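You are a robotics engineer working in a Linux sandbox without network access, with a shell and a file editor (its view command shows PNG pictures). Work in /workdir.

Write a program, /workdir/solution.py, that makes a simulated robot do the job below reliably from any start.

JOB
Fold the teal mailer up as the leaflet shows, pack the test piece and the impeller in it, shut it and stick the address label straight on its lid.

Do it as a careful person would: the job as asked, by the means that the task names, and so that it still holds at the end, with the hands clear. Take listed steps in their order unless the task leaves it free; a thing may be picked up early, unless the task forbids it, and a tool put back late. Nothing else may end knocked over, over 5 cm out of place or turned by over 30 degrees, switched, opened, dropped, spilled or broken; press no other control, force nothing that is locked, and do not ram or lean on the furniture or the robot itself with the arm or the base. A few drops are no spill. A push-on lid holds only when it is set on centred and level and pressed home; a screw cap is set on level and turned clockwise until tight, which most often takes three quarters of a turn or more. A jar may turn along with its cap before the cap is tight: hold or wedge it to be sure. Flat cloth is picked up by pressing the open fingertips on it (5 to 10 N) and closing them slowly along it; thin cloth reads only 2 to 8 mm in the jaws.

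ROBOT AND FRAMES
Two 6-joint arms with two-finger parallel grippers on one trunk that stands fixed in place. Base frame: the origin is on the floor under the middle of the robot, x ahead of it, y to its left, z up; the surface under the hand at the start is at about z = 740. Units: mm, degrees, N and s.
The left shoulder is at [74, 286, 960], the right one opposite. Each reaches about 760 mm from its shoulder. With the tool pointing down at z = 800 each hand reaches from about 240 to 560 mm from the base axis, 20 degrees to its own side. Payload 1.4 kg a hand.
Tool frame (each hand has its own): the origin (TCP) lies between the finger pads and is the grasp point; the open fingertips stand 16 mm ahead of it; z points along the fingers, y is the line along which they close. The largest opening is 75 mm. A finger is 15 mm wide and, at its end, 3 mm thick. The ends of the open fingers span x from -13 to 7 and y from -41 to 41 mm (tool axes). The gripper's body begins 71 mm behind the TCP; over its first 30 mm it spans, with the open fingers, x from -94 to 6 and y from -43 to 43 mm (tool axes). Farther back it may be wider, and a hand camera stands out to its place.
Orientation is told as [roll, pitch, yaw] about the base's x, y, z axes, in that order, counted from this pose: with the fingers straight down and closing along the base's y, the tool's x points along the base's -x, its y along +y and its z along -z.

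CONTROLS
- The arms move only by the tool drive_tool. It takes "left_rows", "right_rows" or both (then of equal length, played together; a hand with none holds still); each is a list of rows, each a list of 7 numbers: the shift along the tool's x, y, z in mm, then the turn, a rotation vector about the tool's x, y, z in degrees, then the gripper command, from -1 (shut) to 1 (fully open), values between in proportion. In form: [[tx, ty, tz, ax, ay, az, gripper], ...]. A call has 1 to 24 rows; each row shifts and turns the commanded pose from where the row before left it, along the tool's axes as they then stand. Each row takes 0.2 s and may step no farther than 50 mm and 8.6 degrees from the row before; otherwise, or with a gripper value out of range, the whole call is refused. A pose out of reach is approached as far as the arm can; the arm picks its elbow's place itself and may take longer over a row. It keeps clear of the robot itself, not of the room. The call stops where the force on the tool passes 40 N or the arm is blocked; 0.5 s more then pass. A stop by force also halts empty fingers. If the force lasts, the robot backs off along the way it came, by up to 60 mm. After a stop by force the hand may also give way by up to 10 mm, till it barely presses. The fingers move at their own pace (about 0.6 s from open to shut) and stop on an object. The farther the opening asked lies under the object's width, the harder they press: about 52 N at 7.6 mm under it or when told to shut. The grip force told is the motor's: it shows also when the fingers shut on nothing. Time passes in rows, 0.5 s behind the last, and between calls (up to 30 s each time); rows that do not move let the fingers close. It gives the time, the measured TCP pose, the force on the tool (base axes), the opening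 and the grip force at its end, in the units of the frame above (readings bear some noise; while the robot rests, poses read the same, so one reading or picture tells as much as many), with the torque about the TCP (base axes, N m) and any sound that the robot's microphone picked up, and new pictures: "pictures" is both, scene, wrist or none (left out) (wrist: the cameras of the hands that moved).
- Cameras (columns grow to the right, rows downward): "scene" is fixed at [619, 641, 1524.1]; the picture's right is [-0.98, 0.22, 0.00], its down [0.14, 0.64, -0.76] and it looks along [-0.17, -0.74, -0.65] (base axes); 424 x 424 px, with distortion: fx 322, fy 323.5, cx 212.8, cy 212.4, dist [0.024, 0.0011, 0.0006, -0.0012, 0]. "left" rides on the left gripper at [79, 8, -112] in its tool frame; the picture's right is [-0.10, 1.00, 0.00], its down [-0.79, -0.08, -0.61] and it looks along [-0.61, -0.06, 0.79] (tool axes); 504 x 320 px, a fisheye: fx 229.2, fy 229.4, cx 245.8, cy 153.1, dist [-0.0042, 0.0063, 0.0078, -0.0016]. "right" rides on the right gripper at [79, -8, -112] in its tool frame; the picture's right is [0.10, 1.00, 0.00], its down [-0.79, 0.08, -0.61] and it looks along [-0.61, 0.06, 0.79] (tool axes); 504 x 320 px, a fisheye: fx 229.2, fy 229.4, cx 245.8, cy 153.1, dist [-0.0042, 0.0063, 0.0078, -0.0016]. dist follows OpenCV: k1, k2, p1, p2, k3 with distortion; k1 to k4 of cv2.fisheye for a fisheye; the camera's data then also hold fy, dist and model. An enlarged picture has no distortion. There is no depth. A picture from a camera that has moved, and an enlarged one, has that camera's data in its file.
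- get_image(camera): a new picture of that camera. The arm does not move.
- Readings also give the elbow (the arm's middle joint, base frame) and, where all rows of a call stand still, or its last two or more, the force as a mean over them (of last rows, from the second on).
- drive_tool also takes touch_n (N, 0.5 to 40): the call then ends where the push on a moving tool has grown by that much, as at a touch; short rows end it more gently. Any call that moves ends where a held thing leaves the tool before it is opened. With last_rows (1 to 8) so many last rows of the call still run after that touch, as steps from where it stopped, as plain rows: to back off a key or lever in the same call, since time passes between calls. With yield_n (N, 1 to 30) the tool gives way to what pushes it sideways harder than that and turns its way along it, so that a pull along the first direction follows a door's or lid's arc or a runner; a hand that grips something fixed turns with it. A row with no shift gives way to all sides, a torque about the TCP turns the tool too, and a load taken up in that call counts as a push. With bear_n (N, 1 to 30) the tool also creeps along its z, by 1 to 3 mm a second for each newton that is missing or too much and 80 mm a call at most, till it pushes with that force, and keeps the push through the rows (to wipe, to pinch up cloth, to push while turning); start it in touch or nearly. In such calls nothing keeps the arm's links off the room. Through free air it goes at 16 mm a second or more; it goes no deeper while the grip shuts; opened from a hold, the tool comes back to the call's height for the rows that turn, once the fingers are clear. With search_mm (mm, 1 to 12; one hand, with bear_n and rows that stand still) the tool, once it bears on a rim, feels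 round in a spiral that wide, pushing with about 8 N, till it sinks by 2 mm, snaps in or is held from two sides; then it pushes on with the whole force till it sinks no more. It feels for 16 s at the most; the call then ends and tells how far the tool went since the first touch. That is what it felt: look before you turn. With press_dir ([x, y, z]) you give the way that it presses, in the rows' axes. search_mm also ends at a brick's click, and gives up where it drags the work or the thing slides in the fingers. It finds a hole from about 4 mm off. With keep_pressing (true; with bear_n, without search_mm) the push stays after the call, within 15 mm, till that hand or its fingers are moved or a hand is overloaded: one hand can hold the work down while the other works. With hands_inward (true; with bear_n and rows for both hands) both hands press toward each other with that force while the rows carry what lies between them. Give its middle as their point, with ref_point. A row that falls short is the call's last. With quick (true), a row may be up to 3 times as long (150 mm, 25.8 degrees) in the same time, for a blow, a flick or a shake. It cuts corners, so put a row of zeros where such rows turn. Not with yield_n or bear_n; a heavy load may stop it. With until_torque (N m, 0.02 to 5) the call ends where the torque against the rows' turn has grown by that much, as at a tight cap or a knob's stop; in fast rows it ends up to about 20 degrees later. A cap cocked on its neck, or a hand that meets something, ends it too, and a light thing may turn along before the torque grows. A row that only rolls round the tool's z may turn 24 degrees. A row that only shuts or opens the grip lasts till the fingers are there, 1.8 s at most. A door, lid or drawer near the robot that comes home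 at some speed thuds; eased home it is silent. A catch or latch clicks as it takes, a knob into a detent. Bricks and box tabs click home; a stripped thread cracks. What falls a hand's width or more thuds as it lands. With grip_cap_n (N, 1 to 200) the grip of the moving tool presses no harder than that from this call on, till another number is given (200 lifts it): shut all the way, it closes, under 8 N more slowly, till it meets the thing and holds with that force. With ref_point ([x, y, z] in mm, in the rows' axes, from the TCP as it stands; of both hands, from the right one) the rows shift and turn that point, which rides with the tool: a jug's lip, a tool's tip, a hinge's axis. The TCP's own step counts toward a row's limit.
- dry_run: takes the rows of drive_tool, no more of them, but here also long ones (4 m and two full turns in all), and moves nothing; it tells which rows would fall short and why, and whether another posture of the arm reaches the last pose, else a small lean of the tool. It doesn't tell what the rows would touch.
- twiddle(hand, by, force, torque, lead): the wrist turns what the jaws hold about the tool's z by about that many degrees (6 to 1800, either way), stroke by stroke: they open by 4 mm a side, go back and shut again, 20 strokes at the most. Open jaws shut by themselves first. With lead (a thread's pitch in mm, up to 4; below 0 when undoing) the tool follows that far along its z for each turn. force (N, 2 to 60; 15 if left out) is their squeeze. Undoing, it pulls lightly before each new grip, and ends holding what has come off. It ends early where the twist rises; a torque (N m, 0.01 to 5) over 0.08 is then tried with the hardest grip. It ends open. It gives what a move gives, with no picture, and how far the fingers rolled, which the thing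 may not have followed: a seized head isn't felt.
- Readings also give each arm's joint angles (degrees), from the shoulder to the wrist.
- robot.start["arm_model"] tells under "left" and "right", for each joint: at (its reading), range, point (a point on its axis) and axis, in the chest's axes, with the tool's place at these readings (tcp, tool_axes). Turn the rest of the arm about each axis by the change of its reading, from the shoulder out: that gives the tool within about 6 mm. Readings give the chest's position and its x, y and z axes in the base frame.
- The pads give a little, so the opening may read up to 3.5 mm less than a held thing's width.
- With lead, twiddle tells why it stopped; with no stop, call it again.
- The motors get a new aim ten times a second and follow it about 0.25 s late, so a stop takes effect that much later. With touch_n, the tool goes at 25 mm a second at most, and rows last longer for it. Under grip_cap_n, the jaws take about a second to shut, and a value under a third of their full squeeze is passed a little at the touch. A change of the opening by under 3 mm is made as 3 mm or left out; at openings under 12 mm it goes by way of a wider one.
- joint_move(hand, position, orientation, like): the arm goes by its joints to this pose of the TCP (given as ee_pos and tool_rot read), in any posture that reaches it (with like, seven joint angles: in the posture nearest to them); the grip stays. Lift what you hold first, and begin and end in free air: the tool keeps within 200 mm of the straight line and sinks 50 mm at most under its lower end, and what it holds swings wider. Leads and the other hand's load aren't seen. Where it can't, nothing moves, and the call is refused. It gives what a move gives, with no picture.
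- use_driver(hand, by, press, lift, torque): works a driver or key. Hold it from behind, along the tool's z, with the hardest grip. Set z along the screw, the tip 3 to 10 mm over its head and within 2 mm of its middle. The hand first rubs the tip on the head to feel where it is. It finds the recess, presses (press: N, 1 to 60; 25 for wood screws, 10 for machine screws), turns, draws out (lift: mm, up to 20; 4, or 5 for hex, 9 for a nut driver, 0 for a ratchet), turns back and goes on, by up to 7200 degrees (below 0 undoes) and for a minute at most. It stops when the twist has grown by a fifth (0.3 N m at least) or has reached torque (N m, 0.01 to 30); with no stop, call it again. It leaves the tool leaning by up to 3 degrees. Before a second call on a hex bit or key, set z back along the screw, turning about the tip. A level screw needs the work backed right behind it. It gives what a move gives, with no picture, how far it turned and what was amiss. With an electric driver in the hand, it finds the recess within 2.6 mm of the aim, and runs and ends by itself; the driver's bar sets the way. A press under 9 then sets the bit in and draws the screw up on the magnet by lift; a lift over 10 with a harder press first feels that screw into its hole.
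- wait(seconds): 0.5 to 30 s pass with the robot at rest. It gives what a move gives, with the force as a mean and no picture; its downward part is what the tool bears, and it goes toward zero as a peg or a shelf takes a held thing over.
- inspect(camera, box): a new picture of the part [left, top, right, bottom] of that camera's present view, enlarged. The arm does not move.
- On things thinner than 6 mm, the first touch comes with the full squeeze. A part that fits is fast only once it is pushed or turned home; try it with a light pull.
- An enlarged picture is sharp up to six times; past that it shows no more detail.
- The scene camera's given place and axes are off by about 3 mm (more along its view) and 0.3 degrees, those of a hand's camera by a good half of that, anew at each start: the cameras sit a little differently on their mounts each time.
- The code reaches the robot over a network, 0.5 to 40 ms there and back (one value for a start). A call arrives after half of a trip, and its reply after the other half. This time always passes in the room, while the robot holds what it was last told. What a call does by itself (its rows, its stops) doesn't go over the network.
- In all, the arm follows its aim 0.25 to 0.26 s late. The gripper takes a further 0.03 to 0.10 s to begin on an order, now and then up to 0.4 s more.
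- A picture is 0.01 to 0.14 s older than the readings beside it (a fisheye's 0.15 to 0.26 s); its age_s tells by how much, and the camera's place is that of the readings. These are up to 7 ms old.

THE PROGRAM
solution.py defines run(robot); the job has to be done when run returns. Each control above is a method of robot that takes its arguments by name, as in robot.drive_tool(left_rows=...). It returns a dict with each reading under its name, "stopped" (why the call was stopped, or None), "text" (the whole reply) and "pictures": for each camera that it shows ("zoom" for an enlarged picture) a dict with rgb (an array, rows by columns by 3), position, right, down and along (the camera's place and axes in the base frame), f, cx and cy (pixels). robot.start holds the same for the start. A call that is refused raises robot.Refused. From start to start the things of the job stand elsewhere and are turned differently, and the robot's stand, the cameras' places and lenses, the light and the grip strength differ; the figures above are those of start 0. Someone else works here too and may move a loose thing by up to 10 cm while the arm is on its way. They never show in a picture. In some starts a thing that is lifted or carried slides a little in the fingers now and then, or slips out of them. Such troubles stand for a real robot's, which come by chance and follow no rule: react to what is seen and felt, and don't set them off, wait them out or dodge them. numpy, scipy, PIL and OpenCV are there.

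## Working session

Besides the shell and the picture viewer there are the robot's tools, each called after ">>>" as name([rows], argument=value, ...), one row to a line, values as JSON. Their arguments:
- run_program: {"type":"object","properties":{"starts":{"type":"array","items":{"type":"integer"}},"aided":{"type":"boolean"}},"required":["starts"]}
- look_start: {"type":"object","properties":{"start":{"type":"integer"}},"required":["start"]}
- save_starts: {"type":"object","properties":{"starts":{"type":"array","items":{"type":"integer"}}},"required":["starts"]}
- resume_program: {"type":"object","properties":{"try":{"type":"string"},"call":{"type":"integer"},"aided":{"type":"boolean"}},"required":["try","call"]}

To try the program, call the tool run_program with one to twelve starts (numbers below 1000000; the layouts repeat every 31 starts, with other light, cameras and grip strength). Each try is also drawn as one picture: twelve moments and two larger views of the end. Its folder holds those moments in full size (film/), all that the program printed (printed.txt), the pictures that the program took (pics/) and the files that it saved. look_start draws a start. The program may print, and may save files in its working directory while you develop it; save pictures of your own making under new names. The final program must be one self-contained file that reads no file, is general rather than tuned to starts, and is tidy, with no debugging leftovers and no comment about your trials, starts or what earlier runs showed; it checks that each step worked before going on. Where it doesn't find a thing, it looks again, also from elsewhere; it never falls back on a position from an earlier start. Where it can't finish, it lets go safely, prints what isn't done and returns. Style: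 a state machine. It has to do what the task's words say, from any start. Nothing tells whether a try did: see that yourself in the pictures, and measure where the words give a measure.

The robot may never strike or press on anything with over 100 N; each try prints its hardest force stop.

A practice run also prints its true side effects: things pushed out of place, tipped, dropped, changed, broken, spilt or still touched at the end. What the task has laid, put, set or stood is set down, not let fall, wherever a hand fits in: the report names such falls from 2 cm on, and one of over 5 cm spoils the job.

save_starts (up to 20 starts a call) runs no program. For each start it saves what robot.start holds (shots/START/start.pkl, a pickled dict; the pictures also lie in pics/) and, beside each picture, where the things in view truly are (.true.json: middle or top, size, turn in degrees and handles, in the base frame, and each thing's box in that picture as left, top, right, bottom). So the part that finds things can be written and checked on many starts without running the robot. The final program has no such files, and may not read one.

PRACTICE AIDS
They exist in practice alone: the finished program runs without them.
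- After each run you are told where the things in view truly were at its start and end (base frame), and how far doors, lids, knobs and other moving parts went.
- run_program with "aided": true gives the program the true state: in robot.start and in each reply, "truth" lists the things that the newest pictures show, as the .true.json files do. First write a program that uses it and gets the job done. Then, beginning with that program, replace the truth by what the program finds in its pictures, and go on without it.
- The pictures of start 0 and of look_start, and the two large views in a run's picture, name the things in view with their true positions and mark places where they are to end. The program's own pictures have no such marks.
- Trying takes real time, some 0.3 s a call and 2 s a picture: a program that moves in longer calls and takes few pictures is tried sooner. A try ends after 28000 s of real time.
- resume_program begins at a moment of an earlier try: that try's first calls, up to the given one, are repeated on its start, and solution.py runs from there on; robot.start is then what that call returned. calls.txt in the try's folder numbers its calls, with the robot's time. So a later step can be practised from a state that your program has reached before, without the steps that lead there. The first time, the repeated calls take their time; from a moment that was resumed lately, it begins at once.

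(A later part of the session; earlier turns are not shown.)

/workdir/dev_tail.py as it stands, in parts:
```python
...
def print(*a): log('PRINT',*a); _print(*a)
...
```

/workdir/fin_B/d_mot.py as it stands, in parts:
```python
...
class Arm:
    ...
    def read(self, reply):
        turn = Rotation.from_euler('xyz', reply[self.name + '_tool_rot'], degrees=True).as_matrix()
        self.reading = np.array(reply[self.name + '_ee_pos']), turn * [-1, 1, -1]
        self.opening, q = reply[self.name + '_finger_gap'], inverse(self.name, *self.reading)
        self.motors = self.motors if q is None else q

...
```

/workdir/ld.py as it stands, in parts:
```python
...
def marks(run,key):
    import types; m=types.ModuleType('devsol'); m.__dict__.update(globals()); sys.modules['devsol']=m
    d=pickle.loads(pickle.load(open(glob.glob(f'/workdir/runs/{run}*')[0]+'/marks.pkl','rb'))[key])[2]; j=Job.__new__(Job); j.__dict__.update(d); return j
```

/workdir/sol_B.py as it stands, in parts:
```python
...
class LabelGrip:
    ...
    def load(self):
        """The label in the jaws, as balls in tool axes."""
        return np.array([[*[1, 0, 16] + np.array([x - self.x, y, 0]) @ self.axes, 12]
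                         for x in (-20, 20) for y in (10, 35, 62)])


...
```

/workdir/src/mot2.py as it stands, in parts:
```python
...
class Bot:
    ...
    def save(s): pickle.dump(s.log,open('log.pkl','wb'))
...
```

```bash
cd /workdir; cat fin/j_sides.py | sed -n 1,140p; cat fin/y_run.py
```

```text
# ------------------------------------------------- the job: ears and sides

# For each ear: its end of the floor, and rows of its angle with the tool's heading, pitch and roll there.
EARS = {'back ear': (1, [(10, 76, 27, 92), (60, 54, 28, 105), (90, 38, 33, 135), (105, 38, 38, 165),
                         (120, 44, 44, 195), (135, 52, 49, 222), (165, 48, 50, 238)]),
        'front ear': (-1, [(-15, 72, 30, 95), (15, 64, 31, 95), (75, 62, 33, 105), (105, 66, 37, 158),
                           (135, 86, 38, 167), (154, 98, 39, 168)])}
WINGS = {side: 'wing' + sign for side, sign in SIGN.items()}


def wall_grip(m, angle, down=0, torque=0):
    """The right hand holding the front wall at that angle, leaning away from the left side."""
    (c, s), (cl, sl) = cs(angle), cs(32)
    up = np.array([0, -c, s])
    return Way(m.point(*[38, -56.5, 1.5] + 28 * up), m.axes @ frame(-sl * EX - cl * up, cl * EX - sl * up),
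               force=-down * EZ, torque=-torque * m.axes[:, 0])


def astride(m, side, pitch, lean):
    """Tool axes that point inward at pitch and lean toward the lid, with the jaws across that side's crease."""
    (c, s), (cl, sl) = cs(pitch), cs(lean)
    inward = np.array([-side * c, 0, -s])
    return m.axes @ frame(cl * inward + sl * EY, sl * inward - cl * EY)


def tilted(m, side, tilt, up=0):
    """The mailer standing on its crease at that side, with the other side lifted."""
    return m.but(roll=side * tilt, z=TABLE + 93.3 * cs(tilt)[1] + up)


def side_grip(m, side, down=0, outward=0):
    """A hand holding the ear tips or the finished wall at that side."""
    return Way(m.point(side * 90, -3, 14), astride(m, side, 90, 25), force=m.axes @ [-side * outward, 0, -down])


def side_wall(side, *angles):
    return {panel + SIGN[side]: angle for panel, angle in zip(('outer', 'top', 'inner'), angles)}


def side_rests(side):
    """The shapes in which a side that is not locked comes to rest."""
    return [side_wall(side, *angles) for angles in ((0, 0, 0), (22, 0, 0), (50, 5, 4), (50, 55, 62), (90, 80, 100))]


def rests(panel, *angles):
    return [{panel: angle} for angle in angles]


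def ear_rests(side):
    return [rests(ear + SIGN[side], -30, 0, 45, 90) for ear in EARS]


class Folding(Creasing):
    """Turns the ears in and rolls the side walls over them; locked holds the sides that have clicked home."""

    locked = ()

    def rethink(self):
        """With both hands free, find out how the mailer lies and how far its panels have sprung back."""
        for hand in SIDE:
            self.aside(hand)
        target = self.mailer.point(0, 30, 40)
        views = [self.view('scene', target, 380)]
        views += [self.look(hand, target, -45 * SIDE[hand], 55, 380) for hand in SIDE]
        loose = [rests('back', 0, 25, 50, 70, 88), rests('front', 0, 15, 30, 50, 70, 90)] * (not self.locked)
        for side in set(HAND) - set(self.locked):
            loose += [side_rests(side), *ear_rests(side)]
        if not loose:
            self.suppose(**{wing: min(self.mailer[wing], 100) for wing in WINGS.values()})
            loose = [[dict(lid=lid, flap=flap) for lid in (0, 20, 35, 54, 70, 90) for flap in (0, 16, 55, 100)],
                     *(rests(wing, 0, 50, 100) for wing in WINGS.values())]
        self.views, cost = views, overlap(self.mailer, views)
        for turns in ((0, 30, 60, 90, -30), (0,), (0,)):
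            self.mailer = min((fit(self.mailer.but(yaw=self.mailer['yaw'] + turn), views, dict(x=40, y=40, yaw=15))[0]
                               for turn in turns), key=cost)
            self.reconsider(*loose)
        self.mailer, _, seen = fit(self.mailer, views, dict(PLACE, **{name: 8 for group in loose for name in group[0]}))
        if seen < 0.3:
            raise Snag('the mailer is not as it should be')

    def survey(self, side, **sigma):
        """Measure the mailer with the camera of the free hand at that side."""
        m = self.mailer
        self.face(HAND[side], m.point(20 * side, 10, 50), m['yaw'] + 90 + 50 * side, 45, 300)
        self.measure(dict(PLACE, **sigma), HAND[side], 'scene')

    def slide_out(self):
        """Slide the mailer away from the trunk, with the fingertips on its floor."""
        m, goal = self.mailer, self.mailer.but(x=self.mailer['x'] + 75)
        options = [(hand, *(Way(place.point(x, -10, 3), pointing(heading, pitch, 180), 0) for place in (m, goal)))
                   for hand, x, heading, pitch in itertools.product(SIDE, (-40, 0, 40), range(0, 360, 15), (89, 80))]
        rooms = [min(min(self.clearance(hand, start.free(up * EZ, 0), [OTHER[hand]]),
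                         self.arms[hand].ease(end.free(up * EZ))) for up in (25, 70)) for hand, start, end in options]
        hand, start, end = options[np.argmax(rooms)]
        if max(rooms) > 5:
            self.aside(OTHER[hand])
            self.travel(hand, start.free(70 * EZ, 0))
            push = 3.5 * unit(end.tip - start.tip) - 5 * EZ
            self.go({hand: [start.free(6 * EZ), start, start.but(force=-5 * EZ), start.but(force=push),
                            end.but(force=push), end.but(force=-5 * EZ), end, end.free(70 * EZ)]}, step=12)
            self.mailer = goal

    def take(self):
        """The right hand stands the front wall up and moves the mailer to its place."""
        if self.locked:
            return 'hand_over',
        self.aside('left')
        self.survey(1, front=8, back=6, lid=3, flap=3)
        m, goal = self.mailer, self.folding_place()
        way = wall_grip(m, m['front'])
        if m['front'] < 25 or self.clearance('right', way, ('mailer', 'table')) < 0:
            if min(self.clearance('left', front_grip(m, angle, depth=depth), ('mailer', 'table'))
                   for angle, depth in ((max(m['front'], 27), 115), (35, 22))) > 0:
                return 'take_front',
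            self.slide_out()
            raise Snag('the front wall is out of reach')
        self.travel('right', way.back(85, 36))
        self.go({'right': [way.back(40), way, *way.jaws(0)]})
        self.holds_card('right', 'front wall')
        self.go({'right': [*(wall_grip(m, angle, 12, 0.0065 * (angle - m['front']))
                             for angle in np.linspace(m['front'], 84, 5)[1:]),
                           wall_grip(goal, 84, 3, 0.2), wall_grip(goal, 84, 12, 0.2)]})
        self.suppose(x=goal['x'], y=goal['y'], yaw=goal['yaw'], front=84)

    def fold_ear(self, side, ear):
        """Push an ear round with the shut fingers, so far that it springs back to square."""
        hand, name, (end, rows) = HAND[side], ear + SIGN[side], EARS[ear]
        angles, *aims = zip(*rows)

        def at(angle, radius=43):
            R, t = self.mailer.but(**{name: angle}).frames()[name]
            aim = self.mailer.aimed(side, *(np.interp(angle, angles, values) for values in aims))
            return Way(R @ [side * (90 + radius), end * 76.5, -3.5] + t, aim,
                       force=crease_moment(angle, 58) * 850 / radius * R[:, 2])

        sweep = np.linspace(0, angles[-1], 12)
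        behind = at(min(self.mailer[name], 0) - 22 - 7 * end, radius=52)
        self.travel(hand, behind.back(42, 0))
        self.go({hand: [behind, *map(at, sweep[:5])]}, step=14, turn=7)
        if name == 'front ear+' and self.follow():
# ------------------------------------------------------- the state machine

# After a snag both hands let go and the state is tried again, or its fallback once the mailer has been looked over.
# A holder that still has the mailer may keep it; then the work goes on from retry.
Step = collections.namedtuple('Step', 'aim fallback holder retry', defaults=[None] * 3)

TRIES = 6           # for each state
PATIENCE = 1500     # seconds, after which nothing is tried again

STATES = {
    ('calibrate',): Step('calibrate on the flat mailer'),
    ('find_things',): Step('find the parts and the label'),
    ('park',): Step('move the parts out of the way'),
    ('lay_out',): Step('lay the flat mailer out'),
    ('take_front',): Step('take the front wall', ('lay_out',)),
    ('crease_back',): Step('fold the back wall up', ('take_front',), 'left'),
    ('bring_round',): Step('fold the front wall up', ('take_front',)),
    ('take',): Step('hold the front wall upright', ('take',)),
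    ('fold_ears', -1): Step('turn the left ears in', ('take',), 'right'),
    ('clasp',): Step('hold the left ears', ('take',), 'right', ('fold_ears', -1)),
    ('fold_ears', 1): Step('turn the right ears in', ('take',), 'left'),
    ('close_side', 1): Step('roll the right wall', ('take',), 'left', ('fold_ears', 1)),
    ('hand_over',): Step('hold the right wall', ('hand_over',)),
    ('close_side', -1): Step('roll the left wall', ('hand_over',), 'right'),
    ('bring_near',): Step('bring the mailer near', ('hand_over',)),
    ('pack', 'test piece'): Step('pack the test piece'),
    ('pack', 'impeller'): Step('pack the impeller'),
    ('fold_wings',): Step('turn the wings in', ('fold_wings',)),
    ('fold_flap',): Step('turn the flap in', ('fold_wings',), 'right'),
    ('shut',): Step('shut the lid', ('fold_wings',)),
    ('turn',): Step('turn the mailer', ('turn',)),
    ('peel',): Step('peel the label off'),
    ('aim_label',): Step('bring the label over the lid', ('peel',)),
    ('stick',): Step('lay the label on the lid', ('smooth',)),
    ('smooth',): Step('press the label on straight'),
}


def machine(job, state):
    order, snags, unsure = list(STATES), collections.Counter(), False
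    following = dict(zip(order, order[1:]))
    while state and snags[state] < TRIES:
        step, ways = STATES[state], {hand: arm.way for hand, arm in job.arms.items()}
        try:
            if unsure:
                job.rethink()
                unsure = False
            jump = getattr(job, state[0])(*state[1:])
            snags[state] += bool(jump)
            state = jump or following.get(state)
        except (Snag, ValueError, ArithmeticError, cv2.error) as snag:
            print(f'Trying to {step.aim}: {snag}')
            snags[state] += 1 if job.clock < PATIENCE else TRIES
            if step.holder and snags[state] in range(1, TRIES, 2) and job.holds(step.holder):
                job.let_go(OTHER[step.holder])
                with contextlib.suppress(Snag):
                    job.go({step.holder: [ways[step.holder].but()]})
                state = step.retry or state
            else:
                job.let_go(*SIDE)
                if snags[state] < TRIES:
                    state, unsure = step.fallback or state, bool(step.fallback)
    job.finish()
    if state:
        print('Not done:', ', '.join(STATES[left].aim for left in order[order.index(state):]))


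def run(robot):
    machine(Job(robot), ('calibrate',))
```

```bash
cd /workdir; cat fin/k_lid.py; grep -n "def face" -A48 fin/d_mot.py
```

```text
# ------------------------------------------ the job: packing and shutting

LID_TOP = 66


def contents(view, m):
    """The parts that are seen in the open mailer, each with its place along the mailer's x."""
    xs, ys = np.arange(-84, 85, 3.0), np.arange(-54, 55, 3.0)
    pixels = view.pixels(np.array([[m.point(x, y, 16) for y in ys] for x in xs]))
    red, blue = (view.sample(view.rgb[..., c], pixels) + 5 for c in (0, 2))
    other, warm = view.sample(view.evidence('teal'), pixels) < -0.5, red > 1.3 * blue
    found = {}
    for name, mark in zip(PARTS, (other & ~warm, other & warm)):
        share = cv2.filter2D(mark.astype('f4'), -1, ring(0, 27, 3), borderType=cv2.BORDER_CONSTANT)
        if share.max() > 0.4:
            found[name] = xs[np.argmax(share.max(1))]
    return found


def lid_edge(m, side, x, inward=0, gap=None, force=NOUGHT, outer=0):
    """A hand with its jaws across that side of the lid; outer is the distance to the fingertip that is meant."""
    (R, t), (c, s) = m.frames()['lid'], cs(np.interp(x, (62, 95), (20 - 12 * side, 33)))
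    axes = frame([-side * c, -s, 0], [side * s, -c, 0])
    return Way(R @ [side * x, 176, 1.5 + inward] + t, R @ axes, gap, R @ force,
               (1, np.sign(axes[2, 1]) * outer, 16))


def over_corner(m, lid, lean=15):
    """Tool axes for the left hand astride the corner between lid and flap."""
    return m.aimed(-1, 0, 123 - lid, -90) @ rot(EY, -lean)


def corner_grip(m, lid, gap=None, force=NOUGHT):
    R, t = m.but(lid=lid).frames()['lid']
    return Way(R @ [0, 229, 1.5] + t + 31 * over_corner(m, lid, 0)[:, 2], over_corner(m, lid), gap, m.axes @ force)


class Packing(Folding):
    """Puts the parts in, turns the wings and the flap in, and shuts the lid."""

    def bring_near(self):
        """The right hand moves the folded mailer to where it is packed."""
        goal = self.packing_place()
        self.aside('left')
        self.go({'right': [side_grip(self.mailer, 1, 1), side_grip(goal, 1, 1)]}, step=15)
        self.suppose(x=goal['x'], y=goal['y'], yaw=goal['yaw'])
        self.release('right')

    def slide(self, goal):
        """Take the mailer between the fingertips of both hands and slide it, unless it lies near that place."""
        def at(side, share, out=0, up=0, squeeze=0):
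            m = self.mailer.but(**{key: (1 - share) * self.mailer[key] + share * goal[key] for key in PLACE})
            return Way(m.point(side * (97 + out), 0, 42 + up), m.aimed(side, 55 - 0.8 * side * (90 + m['yaw']), 50, 180),
                       0, m.axes @ EX * -side * squeeze)

        for _ in range(4):
            if norm(self.mailer.origin - goal.origin) < 30 and abs(self.mailer['yaw'] - goal['yaw']) < 14:
                return
            for side in (-1, 1):
                self.travel(HAND[side], at(side, 0, 30, 70))
            self.go({hand: [at(side, 0, 15), at(side, 0), *(at(side, share, squeeze=6) for share in np.linspace(0, 1, 5)),
                            at(side, 1), at(side, 1, 15), at(side, 1, 30, 70)] for side, hand in HAND.items()}, step=14)
            self.suppose(**{key: goal[key] for key in PLACE})
            self.survey(-1)
        raise Snag('the mailer cannot be slid to its place')

    def look_in(self):
        m = self.mailer
        self.face('left', m.point(0, 0, 30), m['yaw'] + 80, 72, 300)
        self.measure(dict(PLACE, lid=4, flap=4), 'left', 'scene')
        return contents(self.views[0], self.mailer)

    def pack(self, name):
        self.aside('right')
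        inside = self.look_in()
        if name not in inside:
            self.put_in(name, inside)
            if name not in self.look_in():
                raise Snag(f'the {name} is not in the mailer')
        self.packed.add(name)

    def put_in(self, name, inside):
        if not self.grips(name, [62], [180]):
            self.park()
        self.pick(name, self.grips(name, [62], [180])[0])
        m, x = self.mailer, 28
        for other in inside.values():
            x = np.clip(other - np.copysign(61, other), -45, 45)
        way = Way(m.point(x, -6, 8), m.aimed(-1, 0, 62, 180))
        above = [way.free(m.axes @ shift) for shift in ((0, -34, 92), (0, -6, 62))]
        self.put(name, above, way, 60, above[::-1])

    def fold_wing(self, side):
        """While the other hand holds the lid, one finger turns the wing in; then the jaws press it flat."""
        m, hand, holder = self.mailer, HAND[side], HAND[-side]
        hold = self.arms[holder].way.free()

        def at(angle, gap=58, radius=42):
            (c, s), push = cs(angle), crease_moment(angle, 101) * 850 / radius * (m[WINGS[side]] < 70)
            return lid_edge(m, side, 82.2 + radius * c + 4 * s, radius * s - 4 * c, gap,
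                            (-side * push * s, 0, push * max(c, 0)), gap / 2 + 1.5)

        start = lid_edge(m, side, 157, -20, 58, outer=30.5)
        if self.arms[hand].opening < 10 and norm(self.arms[hand].tip() - lid_edge(m, side, 60).tip) < 20:
            self.go({hand: [*self.arms[hand].way.jaws(24, 2), lid_edge(m, side, 95), lid_edge(m, side, 155),
                            lid_edge(m, side, 155, -20, outer=13.5), start]})
        else:
            self.travel(hand, start)
        path = [at(angle) for angle in (-22, 0, 22, 45, 68, 90, 105)]
        self.go({hand: path, holder: [hold.but(force=-way.force) for way in path]}, step=14)
        self.go({hand: [at(120, 48), at(135, 40), lid_edge(m, side, 57, 10, 28), lid_edge(m, side, 59, 5, 16),
                        *lid_edge(m, side, 60, 1.5).jaws(0, 4)], holder: [hold]}, step=14)
        if not 3.5 < self.arms[hand].opening < 12:
            raise Snag(f'the {hand} wing is not in the jaws')
        self.suppose(**{WINGS[side]: 175})

    def fold_wings(self):
        """The hands take turns at holding the lid; a wing that has been bent before goes in without that."""
        self.survey(-1, lid=4, flap=4, **dict.fromkeys(WINGS.values(), 5))
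        if self.mailer['lid'] > 80:
            return 'turn',
        self.slide(self.packing_place())
        m = self.mailer
        if m['wing-'] < 70:
            self.travel('right', lid_edge(m, 1, 160, gap=44))
            self.go({'right': [lid_edge(m, 1, 95), lid_edge(m, 1, 60), *lid_edge(m, 1, 60).jaws(0)]})
            self.holds_card('right', 'lid')
        self.fold_wing(-1)
        self.fold_wing(1)
        self.go({'left': [*self.arms['left'].way.jaws(24, 2), lid_edge(m, -1, 90, 2), lid_edge(m, -1, 140, 15)]})
        self.suppose(**{'wing-': 100})

    def fold_flap(self):
        """With the lid half down, one finger turns the flap in and the jaws take the corner."""
        m, right = self.mailer, self.arms['right']
        self.go({'right': [lid_edge(m.but(lid=lid), 1, 60, 1.5) for lid in np.linspace(m['lid'], 42, 4)[1:]]})
        self.suppose(lid=42)
        self.survey(-1, lid=4, flap=4)
        m, hold = self.mailer, right.way

        def at(angle):
            (R, t), axes = m.but(flap=angle).frames()['flap'], over_corner(m, m['lid'])
            push = 0, np.interp(angle, (30, 60), (0.8, 0)), np.interp(angle, (0, 15, 95), (0, 3.6, 5))
            return Way(R @ [0, 273, -2] + t, axes, 68, R @ push, finger(axes, -m.axes[:, 1], 71))

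        path = [at(angle) for angle in np.linspace(m['flap'], 95, 8)]
        self.travel('left', path[0].free(45 * EZ, 68))
        self.go({'left': [path[0].free(10 * EZ)]})
        self.go({'left': path, 'right': [hold.but(force=-way.force * [1, 1, 0]) for way in path]}, step=12)
        if norm(self.arms['left'].tip() - path[-1].tip) > 18:
            raise Snag('the flap does not turn in')
        self.go({'left': [corner_grip(m, m['lid'], 54, (0, 2, -2))], 'right': [right.way.but(force=0.3 * right.way.force)]})
        self.go({'left': corner_grip(m, m['lid'], force=-EZ).jaws(30, 6)}, grip_cap_n=15)
        if not 33 < self.arms['left'].opening < 50:
            raise Snag('the corner of the lid is not in the jaws')
        self.go({'right': [hold, *hold.jaws(22, 2), lid_edge(m, 1, 95, 2), lid_edge(m, 1, 135, 5)]})
        self.suppose(flap=100, **{'wing+': 100})

    def shut(self):
        """Lead the flap in behind the front wall, and press the lid down."""
        self.follow(lid=8)
        m = self.mailer

        def at(lid, gap, push=3):
            (R, t), axes = m.but(lid=lid).frames()['lid'], over_corner(m, 64)
            return Way(R @ [0, 192, 0] + t, axes, gap, push * R[:, 2], finger(axes, m.axes[:, 1], gap))

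        self.go({'left': [corner_grip(m, lid, force=-2 * EZ) for lid in np.linspace(m['lid'], 64, 4)[1:]]})
        self.go({'left': [at(65, 44), at(66, 52), at(68, 60), at(70, 66)]}, grip_cap_n=200)
        self.go({'left': [at(78, 66, 4), at(86, 66, 5), at(90, 66, 6), at(90, 66, 10)]})
        down = self.arms['left'].tip()[2] < TABLE + LID_TOP + 3
        self.go({'left': [at(90, 66, 0), at(90, 66, 0).free(60 * EZ)]})
        self.suppose(lid=90, flap=90, **dict.fromkeys(WINGS.values(), 90))
        self.survey(-1)
        if not down or self.rather(dict(lid=54, flap=16), dict(lid=70, flap=100)):
            raise Snag('the lid has not gone home')


303:    def face(self, hand, target, heading, pitch, distance):
304-        """Bring an empty hand's camera to look at target, as nearly along heading and pitch as it can."""
305-        arm, wanted = self.arms[hand], pointing(heading, pitch, 0)[:, 2]
306-        here, options = arm.angles(), []
307-        for turn, tilt, roll, far in itertools.product(
308-                range(-75, 76, 15), range(-30, 31, 15), range(0, 360, 45), (distance, distance + 70)):
309-            way = self.viewing(hand, target, pointing(heading + turn, pitch + tilt, roll), far)
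310-            q = true_inverse(hand, way.p, way.R, arm.error)
311-            if margin(q) > 6:
312-                cost = 60 * norm(way.R @ GAZE - wanted) + 0.1 * abs(q - here).max() + 0.15 * far
313-                options.append((cost, len(options), way))
314-        for _, _, way in sorted(options):
315-            if self.clearance(hand, way) > self.spare + 10:
316-                return self.travel(hand, way)
317-        raise Snag(f'the {hand} camera finds no place to look from')
318-
319-    def scene_camera(self, picture, error):
320-        return picture['position'] + error[:3], from_vector(error[3:]) @ camera_axes(picture)
321-
322-    def view(self, camera, target=None, radius=290):
323-        """A new picture; that of the scene camera is enlarged round target, if one is given."""
324-        if target is None or camera != 'scene':
325-            picture = self.call('get_image', camera=camera)['pictures'][camera]
326-        else:
327-            p = (target - self.scene['position']) @ camera_axes(self.scene)
328-            half = np.clip(self.scene['f'] * radius / p[2], 36, 211)
329-            centre = np.clip(project(self.scene, p), half, 2 * self.scene['cx'] - half - 4)
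330-            box = np.r_[centre - half, centre + half].astype(int).tolist()
331-            picture = self.call('inspect', camera='scene', box=box)['pictures']['zoom']
332-        own = self.arms.get(camera)
333-        view = View(picture, *(own.camera(own.angles(), own.error) if own else
334-                               self.scene_camera(picture, self.scene_error)))
335-        for arm in self.arms.values():
336-            view.hide_gripper(*arm.pose(), arm.opening, 3)
337-            if arm is not own:
338-                centres, radii = arm.balls(arm.angles(), arm.opening)
339-                view.hide_balls(centres[:80], radii[:80])
340-        return view
341-
342-
```

```bash
cd /workdir; ls runs/109_start237/pics | tail -60 | tr '\n' ' '; cat runs/109_start237/printed.txt; python3 -c "
from PIL import Image
import glob
fs=['434_zoom','441_left','442_zoom','450_zoom','453_left','456_right']
ims=[Image.open('runs/109_start237/pics/%s.png'%f).convert('RGB') for f in fs]
W=Image.new('RGB',(1500,900))
for i,im in enumerate(ims):
    im.thumbnail((500,450)); 
    W.paste(im,((i%3)*500,(i//3)*450))
W.save('pics/m.png')
"
```

```text
394_left.json 394_left.png 395_zoom.json 395_zoom.png 398_left.json 398_left.png 405_left.json 405_left.png 406_zoom.json 406_zoom.png 410_left.json 410_left.png 411_zoom.json 411_zoom.png 426_left.json 426_left.png 427_zoom.json 427_zoom.png 434_zoom.json 434_zoom.png 441_left.json 441_left.png 442_zoom.json 442_zoom.png 450_zoom.json 450_zoom.png 453_left.json 453_left.png 456_right.json 456_right.png 463_zoom.json 463_zoom.png 466_left.json 466_left.png 469_right.json 469_right.png 477_zoom.json 477_zoom.png 480_left.json 480_left.png 483_right.json 483_right.png 490_zoom.json 490_zoom.png 493_left.json 493_left.png 497_right.json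 497_right.png 504_zoom.json 504_zoom.png 507_left.json 507_left.png 510_right.json 510_right.png 518_zoom.json 518_zoom.png 521_left.json 521_left.png 524_right.json 524_right.png Trying to move the parts out of the way: the impeller is not in the jaws
Trying to shut the lid: the lid has not gone home
Trying to turn the wings in: the left camera finds no place to look from
Trying to turn the wings in: the left camera finds no place to look from
Trying to turn the wings in: the left camera finds no place to look from
Trying to turn the wings in: the left camera finds no place to look from
Trying to turn the wings in: the left camera finds no place to look from
Trying to turn the wings in: the left camera finds no place to look from
Not done: turn the wings in, turn the flap in, shut the lid, turn the mailer, peel the label off, bring the label over the lid, lay the label on the lid, press the label on straight
```

View /workdir/pics/m.png

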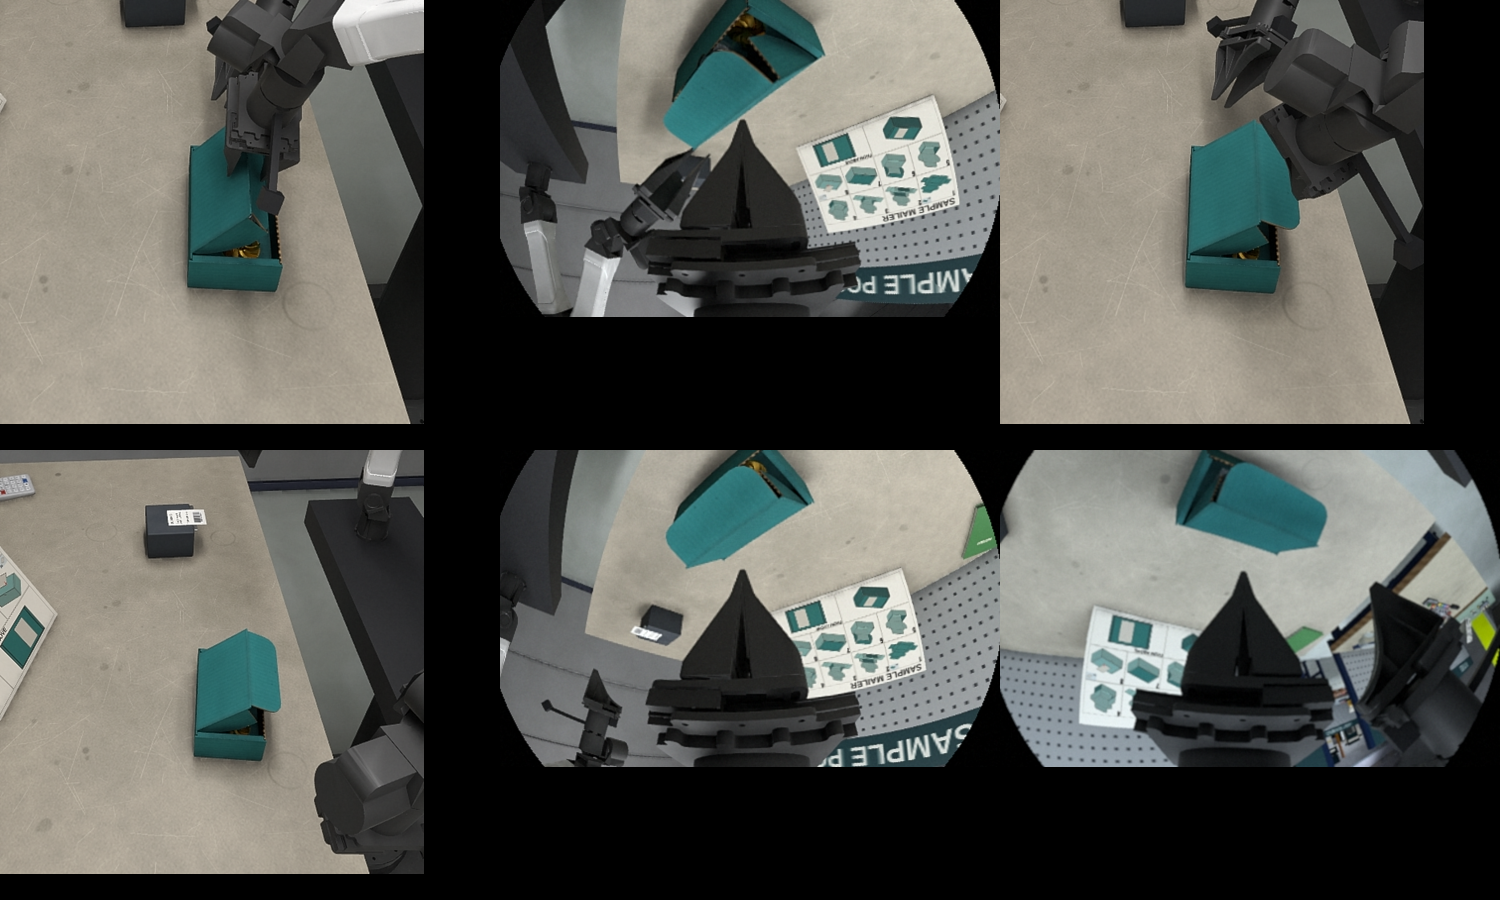

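```bash
cd /workdir; grep -n "spare" fin/*.py; grep -n "def clearance" -A42 fin/d_mot.py; grep -n "def look" -A22 fin/*.py | head -90; grep -n "def aside" -A22 fin/h_job.py;  grep -n "def let_go" -A40 fin/h_job.py; cat ld.py; sed -n 425,470p runs/109_start237/calls.txt | cut -c1-170
```

```text
fin/c_vis.py:59:    def hide_gripper(self, p, R, gap, spare):
fin/c_vis.py:67:            cv2.polylines(self.hidden, [hull], True, 1, 2 * spare)
fin/d_mot.py:149:        self.scene_error, self.things, self.spare, self.heard = np.zeros(6), dict(ROOM), 45, ''
fin/d_mot.py:277:            slack = np.min(room - np.minimum(self.spare, (ends - 1 + 0.15 * away).min(1)))
fin/d_mot.py:282:        if best_slack < -0.6 * self.spare:
fin/d_mot.py:315:            if self.clearance(hand, way) > self.spare + 10:
fin/h_job.py:105:        self.spare = 20
238:    def clearances(self, hand, postures, gap, ignore=()):
239-        """For each posture, the distance to the nearest thing; also the centres of the arm's balls."""
240-        arm, other = self.arms[hand], self.arms[OTHER[hand]]
241-        centres, radii = (np.array(v) for v in zip(*(arm.balls(q, gap) for q in postures)))
242-        points, (others, sizes) = centres.reshape(-1, 3), other.balls(other.angles(), other.gap)
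243-        nearest = np.min([thing.distance(points) for name, thing in self.things.items() if name not in ignore], 0)
244-        if other.name not in ignore:
245-            nearest = np.minimum(nearest, (cdist(points, others) - sizes).min(1))
246-        return (nearest.reshape(radii.shape) - radii)[:, 8:].min(1), centres
247-
248:    def clearance(self, hand, way, ignore=()):
249-        """The room round a hand at that way point; below 0 if it is blocked or out of reach."""
250-        arm = self.arms[hand]
251-        if arm.ease(way) < 3:
252-            return -99
253-        return self.clearances(hand, [arm.joints(way)], arm.gap if way.gap is None else way.gap, ignore)[0][0]
254-
255-    def apart(self, **ways):
256-        """The room between the arms with the hands at those way points."""
257-        (a, size_a), (b, size_b) = (arm.balls(arm.joints(ways[hand]), 0) for hand, arm in self.arms.items())
258-        return np.min(cdist(a, b) - size_a[:, None] - size_b)
259-
260-    def route(self, hand, start, goal, gap):
261-        """Postures, a row apart, that lead from start to goal clear of everything."""
262-        ends, places = self.clearances(hand, [start, goal], gap)
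263-        best, best_slack = None, -np.inf
264-        for attempt in range(120):
265-            size = attempt ** 0.5
266-            detour = size * (self.chance.normal(size=(2, 6)) * [2, 2, 2, 3, 3, 3] + [0, -2.5, -1.5, 2, 0, 0])
267-            corners = [start, *np.clip([start, goal] + detour, JOINT_LOW + 5, JOINT_HIGH - 5), goal]
268-            postures = []
269-            for a, b in zip(corners, corners[1:]) if attempt else [(start, goal)]:
270-                poses = [chain(hand, q) for q in np.linspace(a, b, 5)]
271-                rows = max(abs(b - a).max() / 8, *(4 * max(norm(v[0] - u[0]) / 45, norm(to_vector(u[1].T @ v[1])) / 7.5)
272-                                                   for u, v in zip(poses, poses[1:])))
273-                paces = np.convolve(np.ones(int(rows) + 1), np.ones(3))
274-                postures += list(a + np.outer(np.cumsum(paces) / paces.sum(), b - a))
275-            room, centres = self.clearances(hand, postures, gap)
276-            away = norm(centres[:, None] - places, axis=-1)[..., -32:].mean(-1)
277-            slack = np.min(room - np.minimum(self.spare, (ends - 1 + 0.15 * away).min(1)))
278-            if slack > best_slack:
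279-                best, best_slack = postures, slack
280-            if slack >= 0:
281-                break
282-        if best_slack < -0.6 * self.spare:
283-            raise Snag(f'the {hand} arm finds no free way')
284-        return best
285-
286-    def travel(self, hand, way):
287-        """Go to a way point through free air."""
288-        arm = self.arms[hand]
289-        start, gap = arm.joints(arm.way), arm.gap if way.gap is None else way.gap
290-        postures = self.route(hand, start, arm.joints(way), max(gap, arm.gap))
fin/h_job.py:43:    def look(self, hand, target, heading, pitch, distance):
fin/h_job.py-44-        self.face(hand, target, heading, pitch, distance)
fin/h_job.py-45-        self.settle()
fin/h_job.py-46-        return self.view(hand)
fin/h_job.py-47-
fin/h_job.py-48-    def measure(self, sigma, *cameras, least=0.3):
fin/h_job.py-49-        """Fit the mailer to new pictures; if it is not in place, it is looked for farther round."""
fin/h_job.py-50-        self.settle()
fin/h_job.py-51-        self.views = views = [self.view(camera, self.mailer.point(0, 30, 40)) for camera in cameras]
fin/h_job.py-52-        mailer, _, seen = fit(self.mailer, views, sigma)
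fin/h_job.py-53-        if seen < least + 0.2:
fin/h_job.py-54-            moved = fit(self.mailer, views, dict(x=50, y=50, yaw=20))[0]
fin/h_job.py-55-            mailer, _, seen = max((mailer, 0, seen), fit(moved, views, sigma), key=lambda result: result[2])
fin/h_job.py-56-        if seen < least:
fin/h_job.py-57-            raise Snag('the mailer is not as it should be')
fin/h_job.py-58-        self.mailer = mailer
fin/h_job.py-59-
fin/h_job.py-60-    def rather(self, *states):
fin/h_job.py-61-        """Whether the last pictures agree better with one of those other states."""
fin/h_job.py-62-        cost = overlap(self.mailer, self.views)
fin/h_job.py-63-        return min(cost(self.mailer.but(**state)) for state in states) < cost(self.mailer)
fin/h_job.py-64-
fin/h_job.py-65-    def reconsider(self, *groups):
--
fin/k_lid.py:67:    def look_in(self):
fin/k_lid.py-68-        m = self.mailer
fin/k_lid.py-69-        self.face('left', m.point(0, 0, 30), m['yaw'] + 80, 72, 300)
fin/k_lid.py-70-        self.measure(dict(PLACE, lid=4, flap=4), 'left', 'scene')
fin/k_lid.py-71-        return contents(self.views[0], self.mailer)
fin/k_lid.py-72-
fin/k_lid.py-73-    def pack(self, name):
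fin/k_lid.py-74-        self.aside('right')
fin/k_lid.py-75-        inside = self.look_in()
fin/k_lid.py-76-        if name not in inside:
fin/k_lid.py-77-            self.put_in(name, inside)
fin/k_lid.py-78-            if name not in self.look_in():
fin/k_lid.py-79-                raise Snag(f'the {name} is not in the mailer')
fin/k_lid.py-80-        self.packed.add(name)
fin/k_lid.py-81-
fin/k_lid.py-82-    def put_in(self, name, inside):
fin/k_lid.py-83-        if not self.grips(name, [62], [180]):
fin/k_lid.py-84-            self.park()
fin/k_lid.py-85-        self.pick(name, self.grips(name, [62], [180])[0])
fin/k_lid.py-86-        m, x = self.mailer, 28
fin/k_lid.py-87-        for other in inside.values():
fin/k_lid.py-88-            x = np.clip(other - np.copysign(61, other), -45, 45)
fin/k_lid.py-89-        way = Way(m.point(x, -6, 8), m.aimed(-1, 0, 62, 180))
31:    def aside(self, hand):
32-        """Take a hand to that resting place in which it hides less of the table from the scene camera."""
33-        arm, eye = self.arms[hand], self.scene['position']
34-        sights = np.array([unit([x, y, TABLE] - eye) for x in range(250, 651, 50) for y in range(-250, 301, 50)])
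35-
36-        def hidden(way):
37-            centres, radii = arm.balls(arm.joints(way), 0)
38-            return np.any(norm(np.cross(sights[:, None], centres - eye), axis=-1) < radii, 1).sum() // 8
39-
40-        self.travel(hand, min((Way(np.array([x, y * SIDE[hand], z]), pointing(heading * SIDE[hand], 80, 180), 0)
41-                               for x, y, z, heading in ((320, 400, 970, 0), (200, 560, 940, 62))), key=hidden))
42-
43-    def look(self, hand, target, heading, pitch, distance):
44-        self.face(hand, target, heading, pitch, distance)
45-        self.settle()
46-        return self.view(hand)
47-
48-    def measure(self, sigma, *cameras, least=0.3):
49-        """Fit the mailer to new pictures; if it is not in place, it is looked for farther round."""
50-        self.settle()
51-        self.views = views = [self.view(camera, self.mailer.point(0, 30, 40)) for camera in cameras]
52-        mailer, _, seen = fit(self.mailer, views, sigma)
53-        if seen < least + 0.2:
336:    def let_go(self, *hands):
337-        """Ease off, set down what is carried, open the jaws and draw those hands back."""
338-        for hand, arm in zip(hands, map(self.arms.get, hands)):
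339-            here = Way(*arm.pose(), at=NOUGHT)
340-            with contextlib.suppress(Snag):
341-                if len(arm.load) and arm.opening > 44:
342-                    here = here.free(EZ * min(TABLE + 22 - here.p[2], 0))
343-                    self.go({hand: [here]}, touch_n=12)
344-            arm.load, here = arm.load[:0], Way(*arm.pose(), at=NOUGHT)
345-            with contextlib.suppress(Snag):
346-                self.go({hand: [here, *here.jaws(min(arm.opening + 22, 75))]}, grip_cap_n=200)
347-        for hand, arm in zip(hands, map(self.arms.get, hands)):
348-            for way in (arm.way.back(70), arm.way.back(35), arm.way.free(50 * EZ), arm.way.free(40 * (EX + EZ))):
349-                with contextlib.suppress(Snag):
350-                    self.go({hand: [way]})
351-                    break
352-
353-
import glob,pickle,json,time,sys,os
os.chdir('/workdir')
exec(''.join(open(f).read() for f in sorted(glob.glob('/workdir/fin/[a-y]_*.py'))),globals())
np.set_printoptions(precision=1,suppress=True,linewidth=200)
TRUE={'front':'front wall','back':'back wall','lid':'lid','flap':'tuck flap'}
for _n,_s in (('+','right '),('-','left ')):
    TRUE.update({k+_n:_s+v for k,v in {'front ear':'front ear','back ear':'back ear','outer':'outer wall','top':'wall top','inner':'inner wall','wing':'lid wing'}.items()})
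def things(n):
    T={}
    for f in glob.glob(f'shots/{n}/pics/*.true.json'):
        for t in json.load(open(f))['things']: T[t['name']]=t
    return T
def reading(r,h): return np.array(r[h+'_ee_pos']),Rotation.from_euler('xyz',r[h+'_tool_rot'],degrees=True).as_matrix()@np.diag([-1.,1,-1])
def overlay(v,sheets,gamma=.75):
    im=(255*np.clip(v.rgb/np.percentile(v.rgb,99),0,1)**gamma).astype('u1'); im[v.hidden>0]=im[v.hidden>0]//2+np.array([50,0,50],'u1')
    for s,col in zip(sheets,((255,0,0),(255,255,0))):
        for p,_ in s.rims(v.eye): cv2.polylines(im,[np.round(v.pixels(p)*8).astype('i4')],True,col,1,cv2.LINE_AA,3)
    return im
def sheet(ims,nc,sc=1):
    ims=[cv2.resize(i,None,fx=sc,fy=sc,interpolation=cv2.INTER_AREA if sc<1 else cv2.INTER_CUBIC) for i in ims]; h,w=max(i.shape[0] for i in ims),max(i.shape[1] for i in ims)
    M=np.zeros((h*((len(ims)+nc-1)//nc),w*min(nc,len(ims)),3),'u1')
    for k,i in enumerate(ims): M[h*(k//nc):h*(k//nc)+i.shape[0],w*(k%nc):w*(k%nc)+i.shape[1]]=i
    cv2.imwrite('/workdir/pics/m.png',M[...,::-1])

def shot_view(s):
    pic=s['cam']; h=s['name']
    if h=='zoom': v=View(pic,pic['position'],camera_axes(pic))
    else:
        p,R=s['meas'][h]; e=(pic['position']-p)@R; A=R.T@camera_axes(pic); x=s['x'][h]; p,R=s['true'][h]
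        v=View(pic,p+R@(x[12:15]+from_vector(x[15:])@e),R@from_vector(x[15:])@A)
    for k in SIDE:
        p,R=s['true'][k]; q=true_inverse(k,p,R,s['x'][k])
        v.hide_gripper(p,R,s['gap'][k],3)
        if k!=h: c,r=bulk(k,q,0,s['x'][k]); v.hide_balls(c[:80],r[:80])
    return v
def truth_mailer(T,m):
    T={t['name'].replace('teal mailer ',''):t for t in T}; st={k:T[v]['now'] for k,v in TRUE.items() if v in T}
    if 'teal mailer' in T: t=T['teal mailer']; st.update(x=t['centre'][0],y=t['centre'][1],yaw=t['yaw'])
    return m.but(**st)
def shots(run):
    S=pickle.load(open(glob.glob(f'/workdir/runs/{run}*')[0]+'/shots.pkl','rb'))
    return S
def sview(s):
    v=View({**s['pic'],'rgb':cv2.imdecode(s['pic']['rgb'],-1)},s['eye'],s['axes']); v.hidden=cv2.imdecode(s['hidden'],-1); return v
def marks(run,key):
    import types; m=types.ModuleType('devsol'); m.__dict__.update(globals()); sys.modules['devsol']=m
    d=pickle.loads(pickle.load(open(glob.glob(f'/workdir/runs/{run}*')[0]+'/marks.pkl','rb'))[key])[2]; j=Job.__new__(Job); j.__dict__.update(d); return j
425 829.6 s drive_tool
426 831.0 s drive_tool
427 833.4 s drive_tool
428 836.4 s drive_tool
429 836.4 s inspect
430 839.3 s drive_tool
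431 840.3 s wait
432 840.3 s get_image
433 844.0 s drive_tool
434 845.0 s wait
435 845.0 s get_image
436 854.1 s drive_tool
437 855.7 s drive_tool
438 857.0 s drive_tool
439 858.3 s drive_tool
440 860.7 s drive_tool
441 863.7 s drive_tool
442 863.7 s inspect
443 866.7 s drive_tool
444 867.7 s wait
445 867.7 s get_image
446 871.5 s drive_tool
447 872.5 s wait
448 872.5 s get_image
449 882.6 s drive_tool
450 884.1 s drive_tool
451 885.5 s drive_tool
452 886.8 s drive_tool
453 889.3 s drive_tool
454 892.3 s drive_tool
455 892.3 s inspect
456 895.9 s drive_tool
457 896.9 s wait
458 896.9 s get_image
459 900.6 s drive_tool
460 901.6 s wait
461 901.6 s get_image
462 911.2 s drive_tool
463 913.1 s drive_tool
464 914.5 s drive_tool
465 915.8 s drive_tool
466 918.2 s drive_tool
467 921.2 s drive_tool
468 921.2 s inspect
469 924.3 s drive_tool
470 925.3 s wait
```

```bash
cd /workdir; cat > t_a.py <<'E'
exec(open('ld.py').read())
M=pickle.load(open('runs/105_start113/marks.pkl','rb')); print(list(M)[-14:])
import json
def pv(f):
    d=json.load(open(f'runs/109_start237/pics/{f}.json')); return d
for f in ('450_zoom','453_left','456_right'): print(pv(f))
E
python3 t_a.py; ls runs/109_start237 runs/105_start113; grep -n "things\[" fin/*.py; grep -n "def viewing" -A8 fin/d_mot.py; grep -n "def reconsider" -A14 fin/h_job.py;  grep -n "def follow" -A18 fin/j_sides.py
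```

```text
['fold_flap', 'shut', 'rethink', 'fold_wings_1', 'rethink_1', 'fold_wings_2', 'rethink_2', 'fold_wings_3', 'rethink_3', 'fold_wings_4', 'rethink_4', 'fold_wings_5', 'rethink_5', 'fold_wings_6']
{'position': [569.3, 622.6, 1587.7], 'right': [-0.9984, 0.0565, 0.0], 'down': [0.0395, 0.6973, -0.7157], 'along': [-0.0404, -0.7145, -0.6984], 'f': 542.1, 'cx': 162.1, 'cy': 148.6, 'age_s': 0.048}
{'position': [294.3, 222.5, 1087.6], 'right': [0.7845, 0.62, -0.0121], 'down': [0.3453, -0.4205, 0.8391], 'along': [0.5151, -0.6624, -0.544], 'f': 229.2, 'cx': 245.8, 'cy': 153.1, 'fy': 229.4, 'dist': [-0.0042, 0.0063, 0.0078, -0.0016], 'model': 'fisheye', 'age_s': 0.211}
{'position': [295.3, -79.7, 1101.0], 'right': [-0.4085, 0.8832, 0.2303], 'down': [0.6529, 0.1064, 0.7499], 'along': [0.6378, 0.4568, -0.6201], 'f': 229.2, 'cx': 245.8, 'cy': 153.1, 'fy': 229.4, 'dist': [-0.0042, 0.0063, 0.0078, -0.0016], 'model': 'fisheye', 'age_s': 0.224}
runs/105_start113:
calls.txt
film
film.png
joints.pkl
log.txt
marks.pkl
pics
printed.txt
shots.pkl
solution.py

runs/109_start237:
calls.txt
film
film.png
pics
printed.txt
solution.py
fin/h_job.py:22:        return self.things['mailer']
fin/h_job.py:26:        self.things['mailer'] = mailer
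fin/h_job.py:89:        self.things['feeder'] = Block((0, -900, 0), (900, -100, FEEDER_TOP))
fin/h_job.py:124:        self.things['label'] = label = self.seek('label', last)
fin/h_job.py:125:        self.things['feeder'] = Block((-61, -22, -75), (61, 96, 1), label.origin, label['yaw'])
fin/h_job.py:136:            self.things[name] = self.seek(name, self.last_seen.get(name))
fin/h_job.py:137:        return self.things[name]
fin/h_job.py:224:                self.things[name] = parked
fin/h_job.py:239:                del self.things[name]
fin/l_label.py:50:        arm, label, place = self.arms['right'], self.things['label'], self.label_place()
fin/l_label.py:63:        spot, shift, press = self.things['label'].point(0, 72, 0), 34 * EX, -14 * EZ
fin/l_label.py:71:        self.find_feeder(self.things['label'].origin + shift)
fin/l_label.py:76:        self.find_feeder(self.things['label'].origin)
fin/l_label.py:78:        if merit < 8 and self.things['label']['x'] < 270 and not self.tried['feeder']:
fin/l_label.py:83:        hook, close, lift = self.grip.peeling(self.things['label'])
299:    def viewing(self, hand, target, R, distance):
300-        """The way point from which the hand's camera has target in the middle of its free view."""
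301-        return Way(target - distance * R @ GAZE, R, 0, at=self.arms[hand].eye)
302-
303-    def face(self, hand, target, heading, pitch, distance):
304-        """Bring an empty hand's camera to look at target, as nearly along heading and pitch as it can."""
305-        arm, wanted = self.arms[hand], pointing(heading, pitch, 0)[:, 2]
306-        here, options = arm.angles(), []
307-        for turn, tilt, roll, far in itertools.product(
65:    def reconsider(self, *groups):
66-        """Take from each group of states the one that agrees best with the last pictures, if it clearly does."""
67-        cost = overlap(self.mailer, self.views)
68-        for states in groups:
69-            best = min((self.mailer.but(**state) for state in states), key=cost)
70-            if cost(best) < cost(self.mailer) - 250:
71-                self.mailer = best
72-
73-    def spot_blank(self):
74-        """Find the flat mailer, wherever it lies: with the scene camera, or else with that of a hand."""
75-        for hand in SIDE:
76-            self.aside(hand)
77-        for camera, y in (('scene', 0), ('left', 80), ('right', -80), ('left', 240)):
78-            if camera == 'scene':
79-                view = self.view(camera)
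148:    def follow(self, **sigma):
149-        """Look whether the mailer has slid under the hands; if so, go on from where it is now."""
150-        before, self.views = self.mailer, [self.view('scene', self.mailer.point(0, 30, 40))]
151-        found, _, seen = fit(before, self.views, dict(x=12, y=12, yaw=6, **sigma))
152-        if seen > 0.5 and max(norm(found.point(x, 0, 0) - before.point(x, 0, 0)) for x in (-90, 90)) > 10:
153-            self.reconsider([found.state])
154-        return self.mailer is not before
155-
156-    def doubt_ears(self, side):
157-        """Take it that the ears stand out, till a picture shows that they are in."""
158-        self.suppose(**{ear + SIGN[side]: min(self.mailer[ear + SIGN[side]], 45) for ear in EARS})
159-
160-    def check_walls(self):
161-        self.reconsider(rests('front', 55), rests('back', 65))
162-        if min(self.mailer['front'], self.mailer['back']) < 70:
163-            self.doubt_ears(1)
164-            raise Snag('the front or the back wall has sprung back')
165-
166-    def fold_ears(self, side):
```

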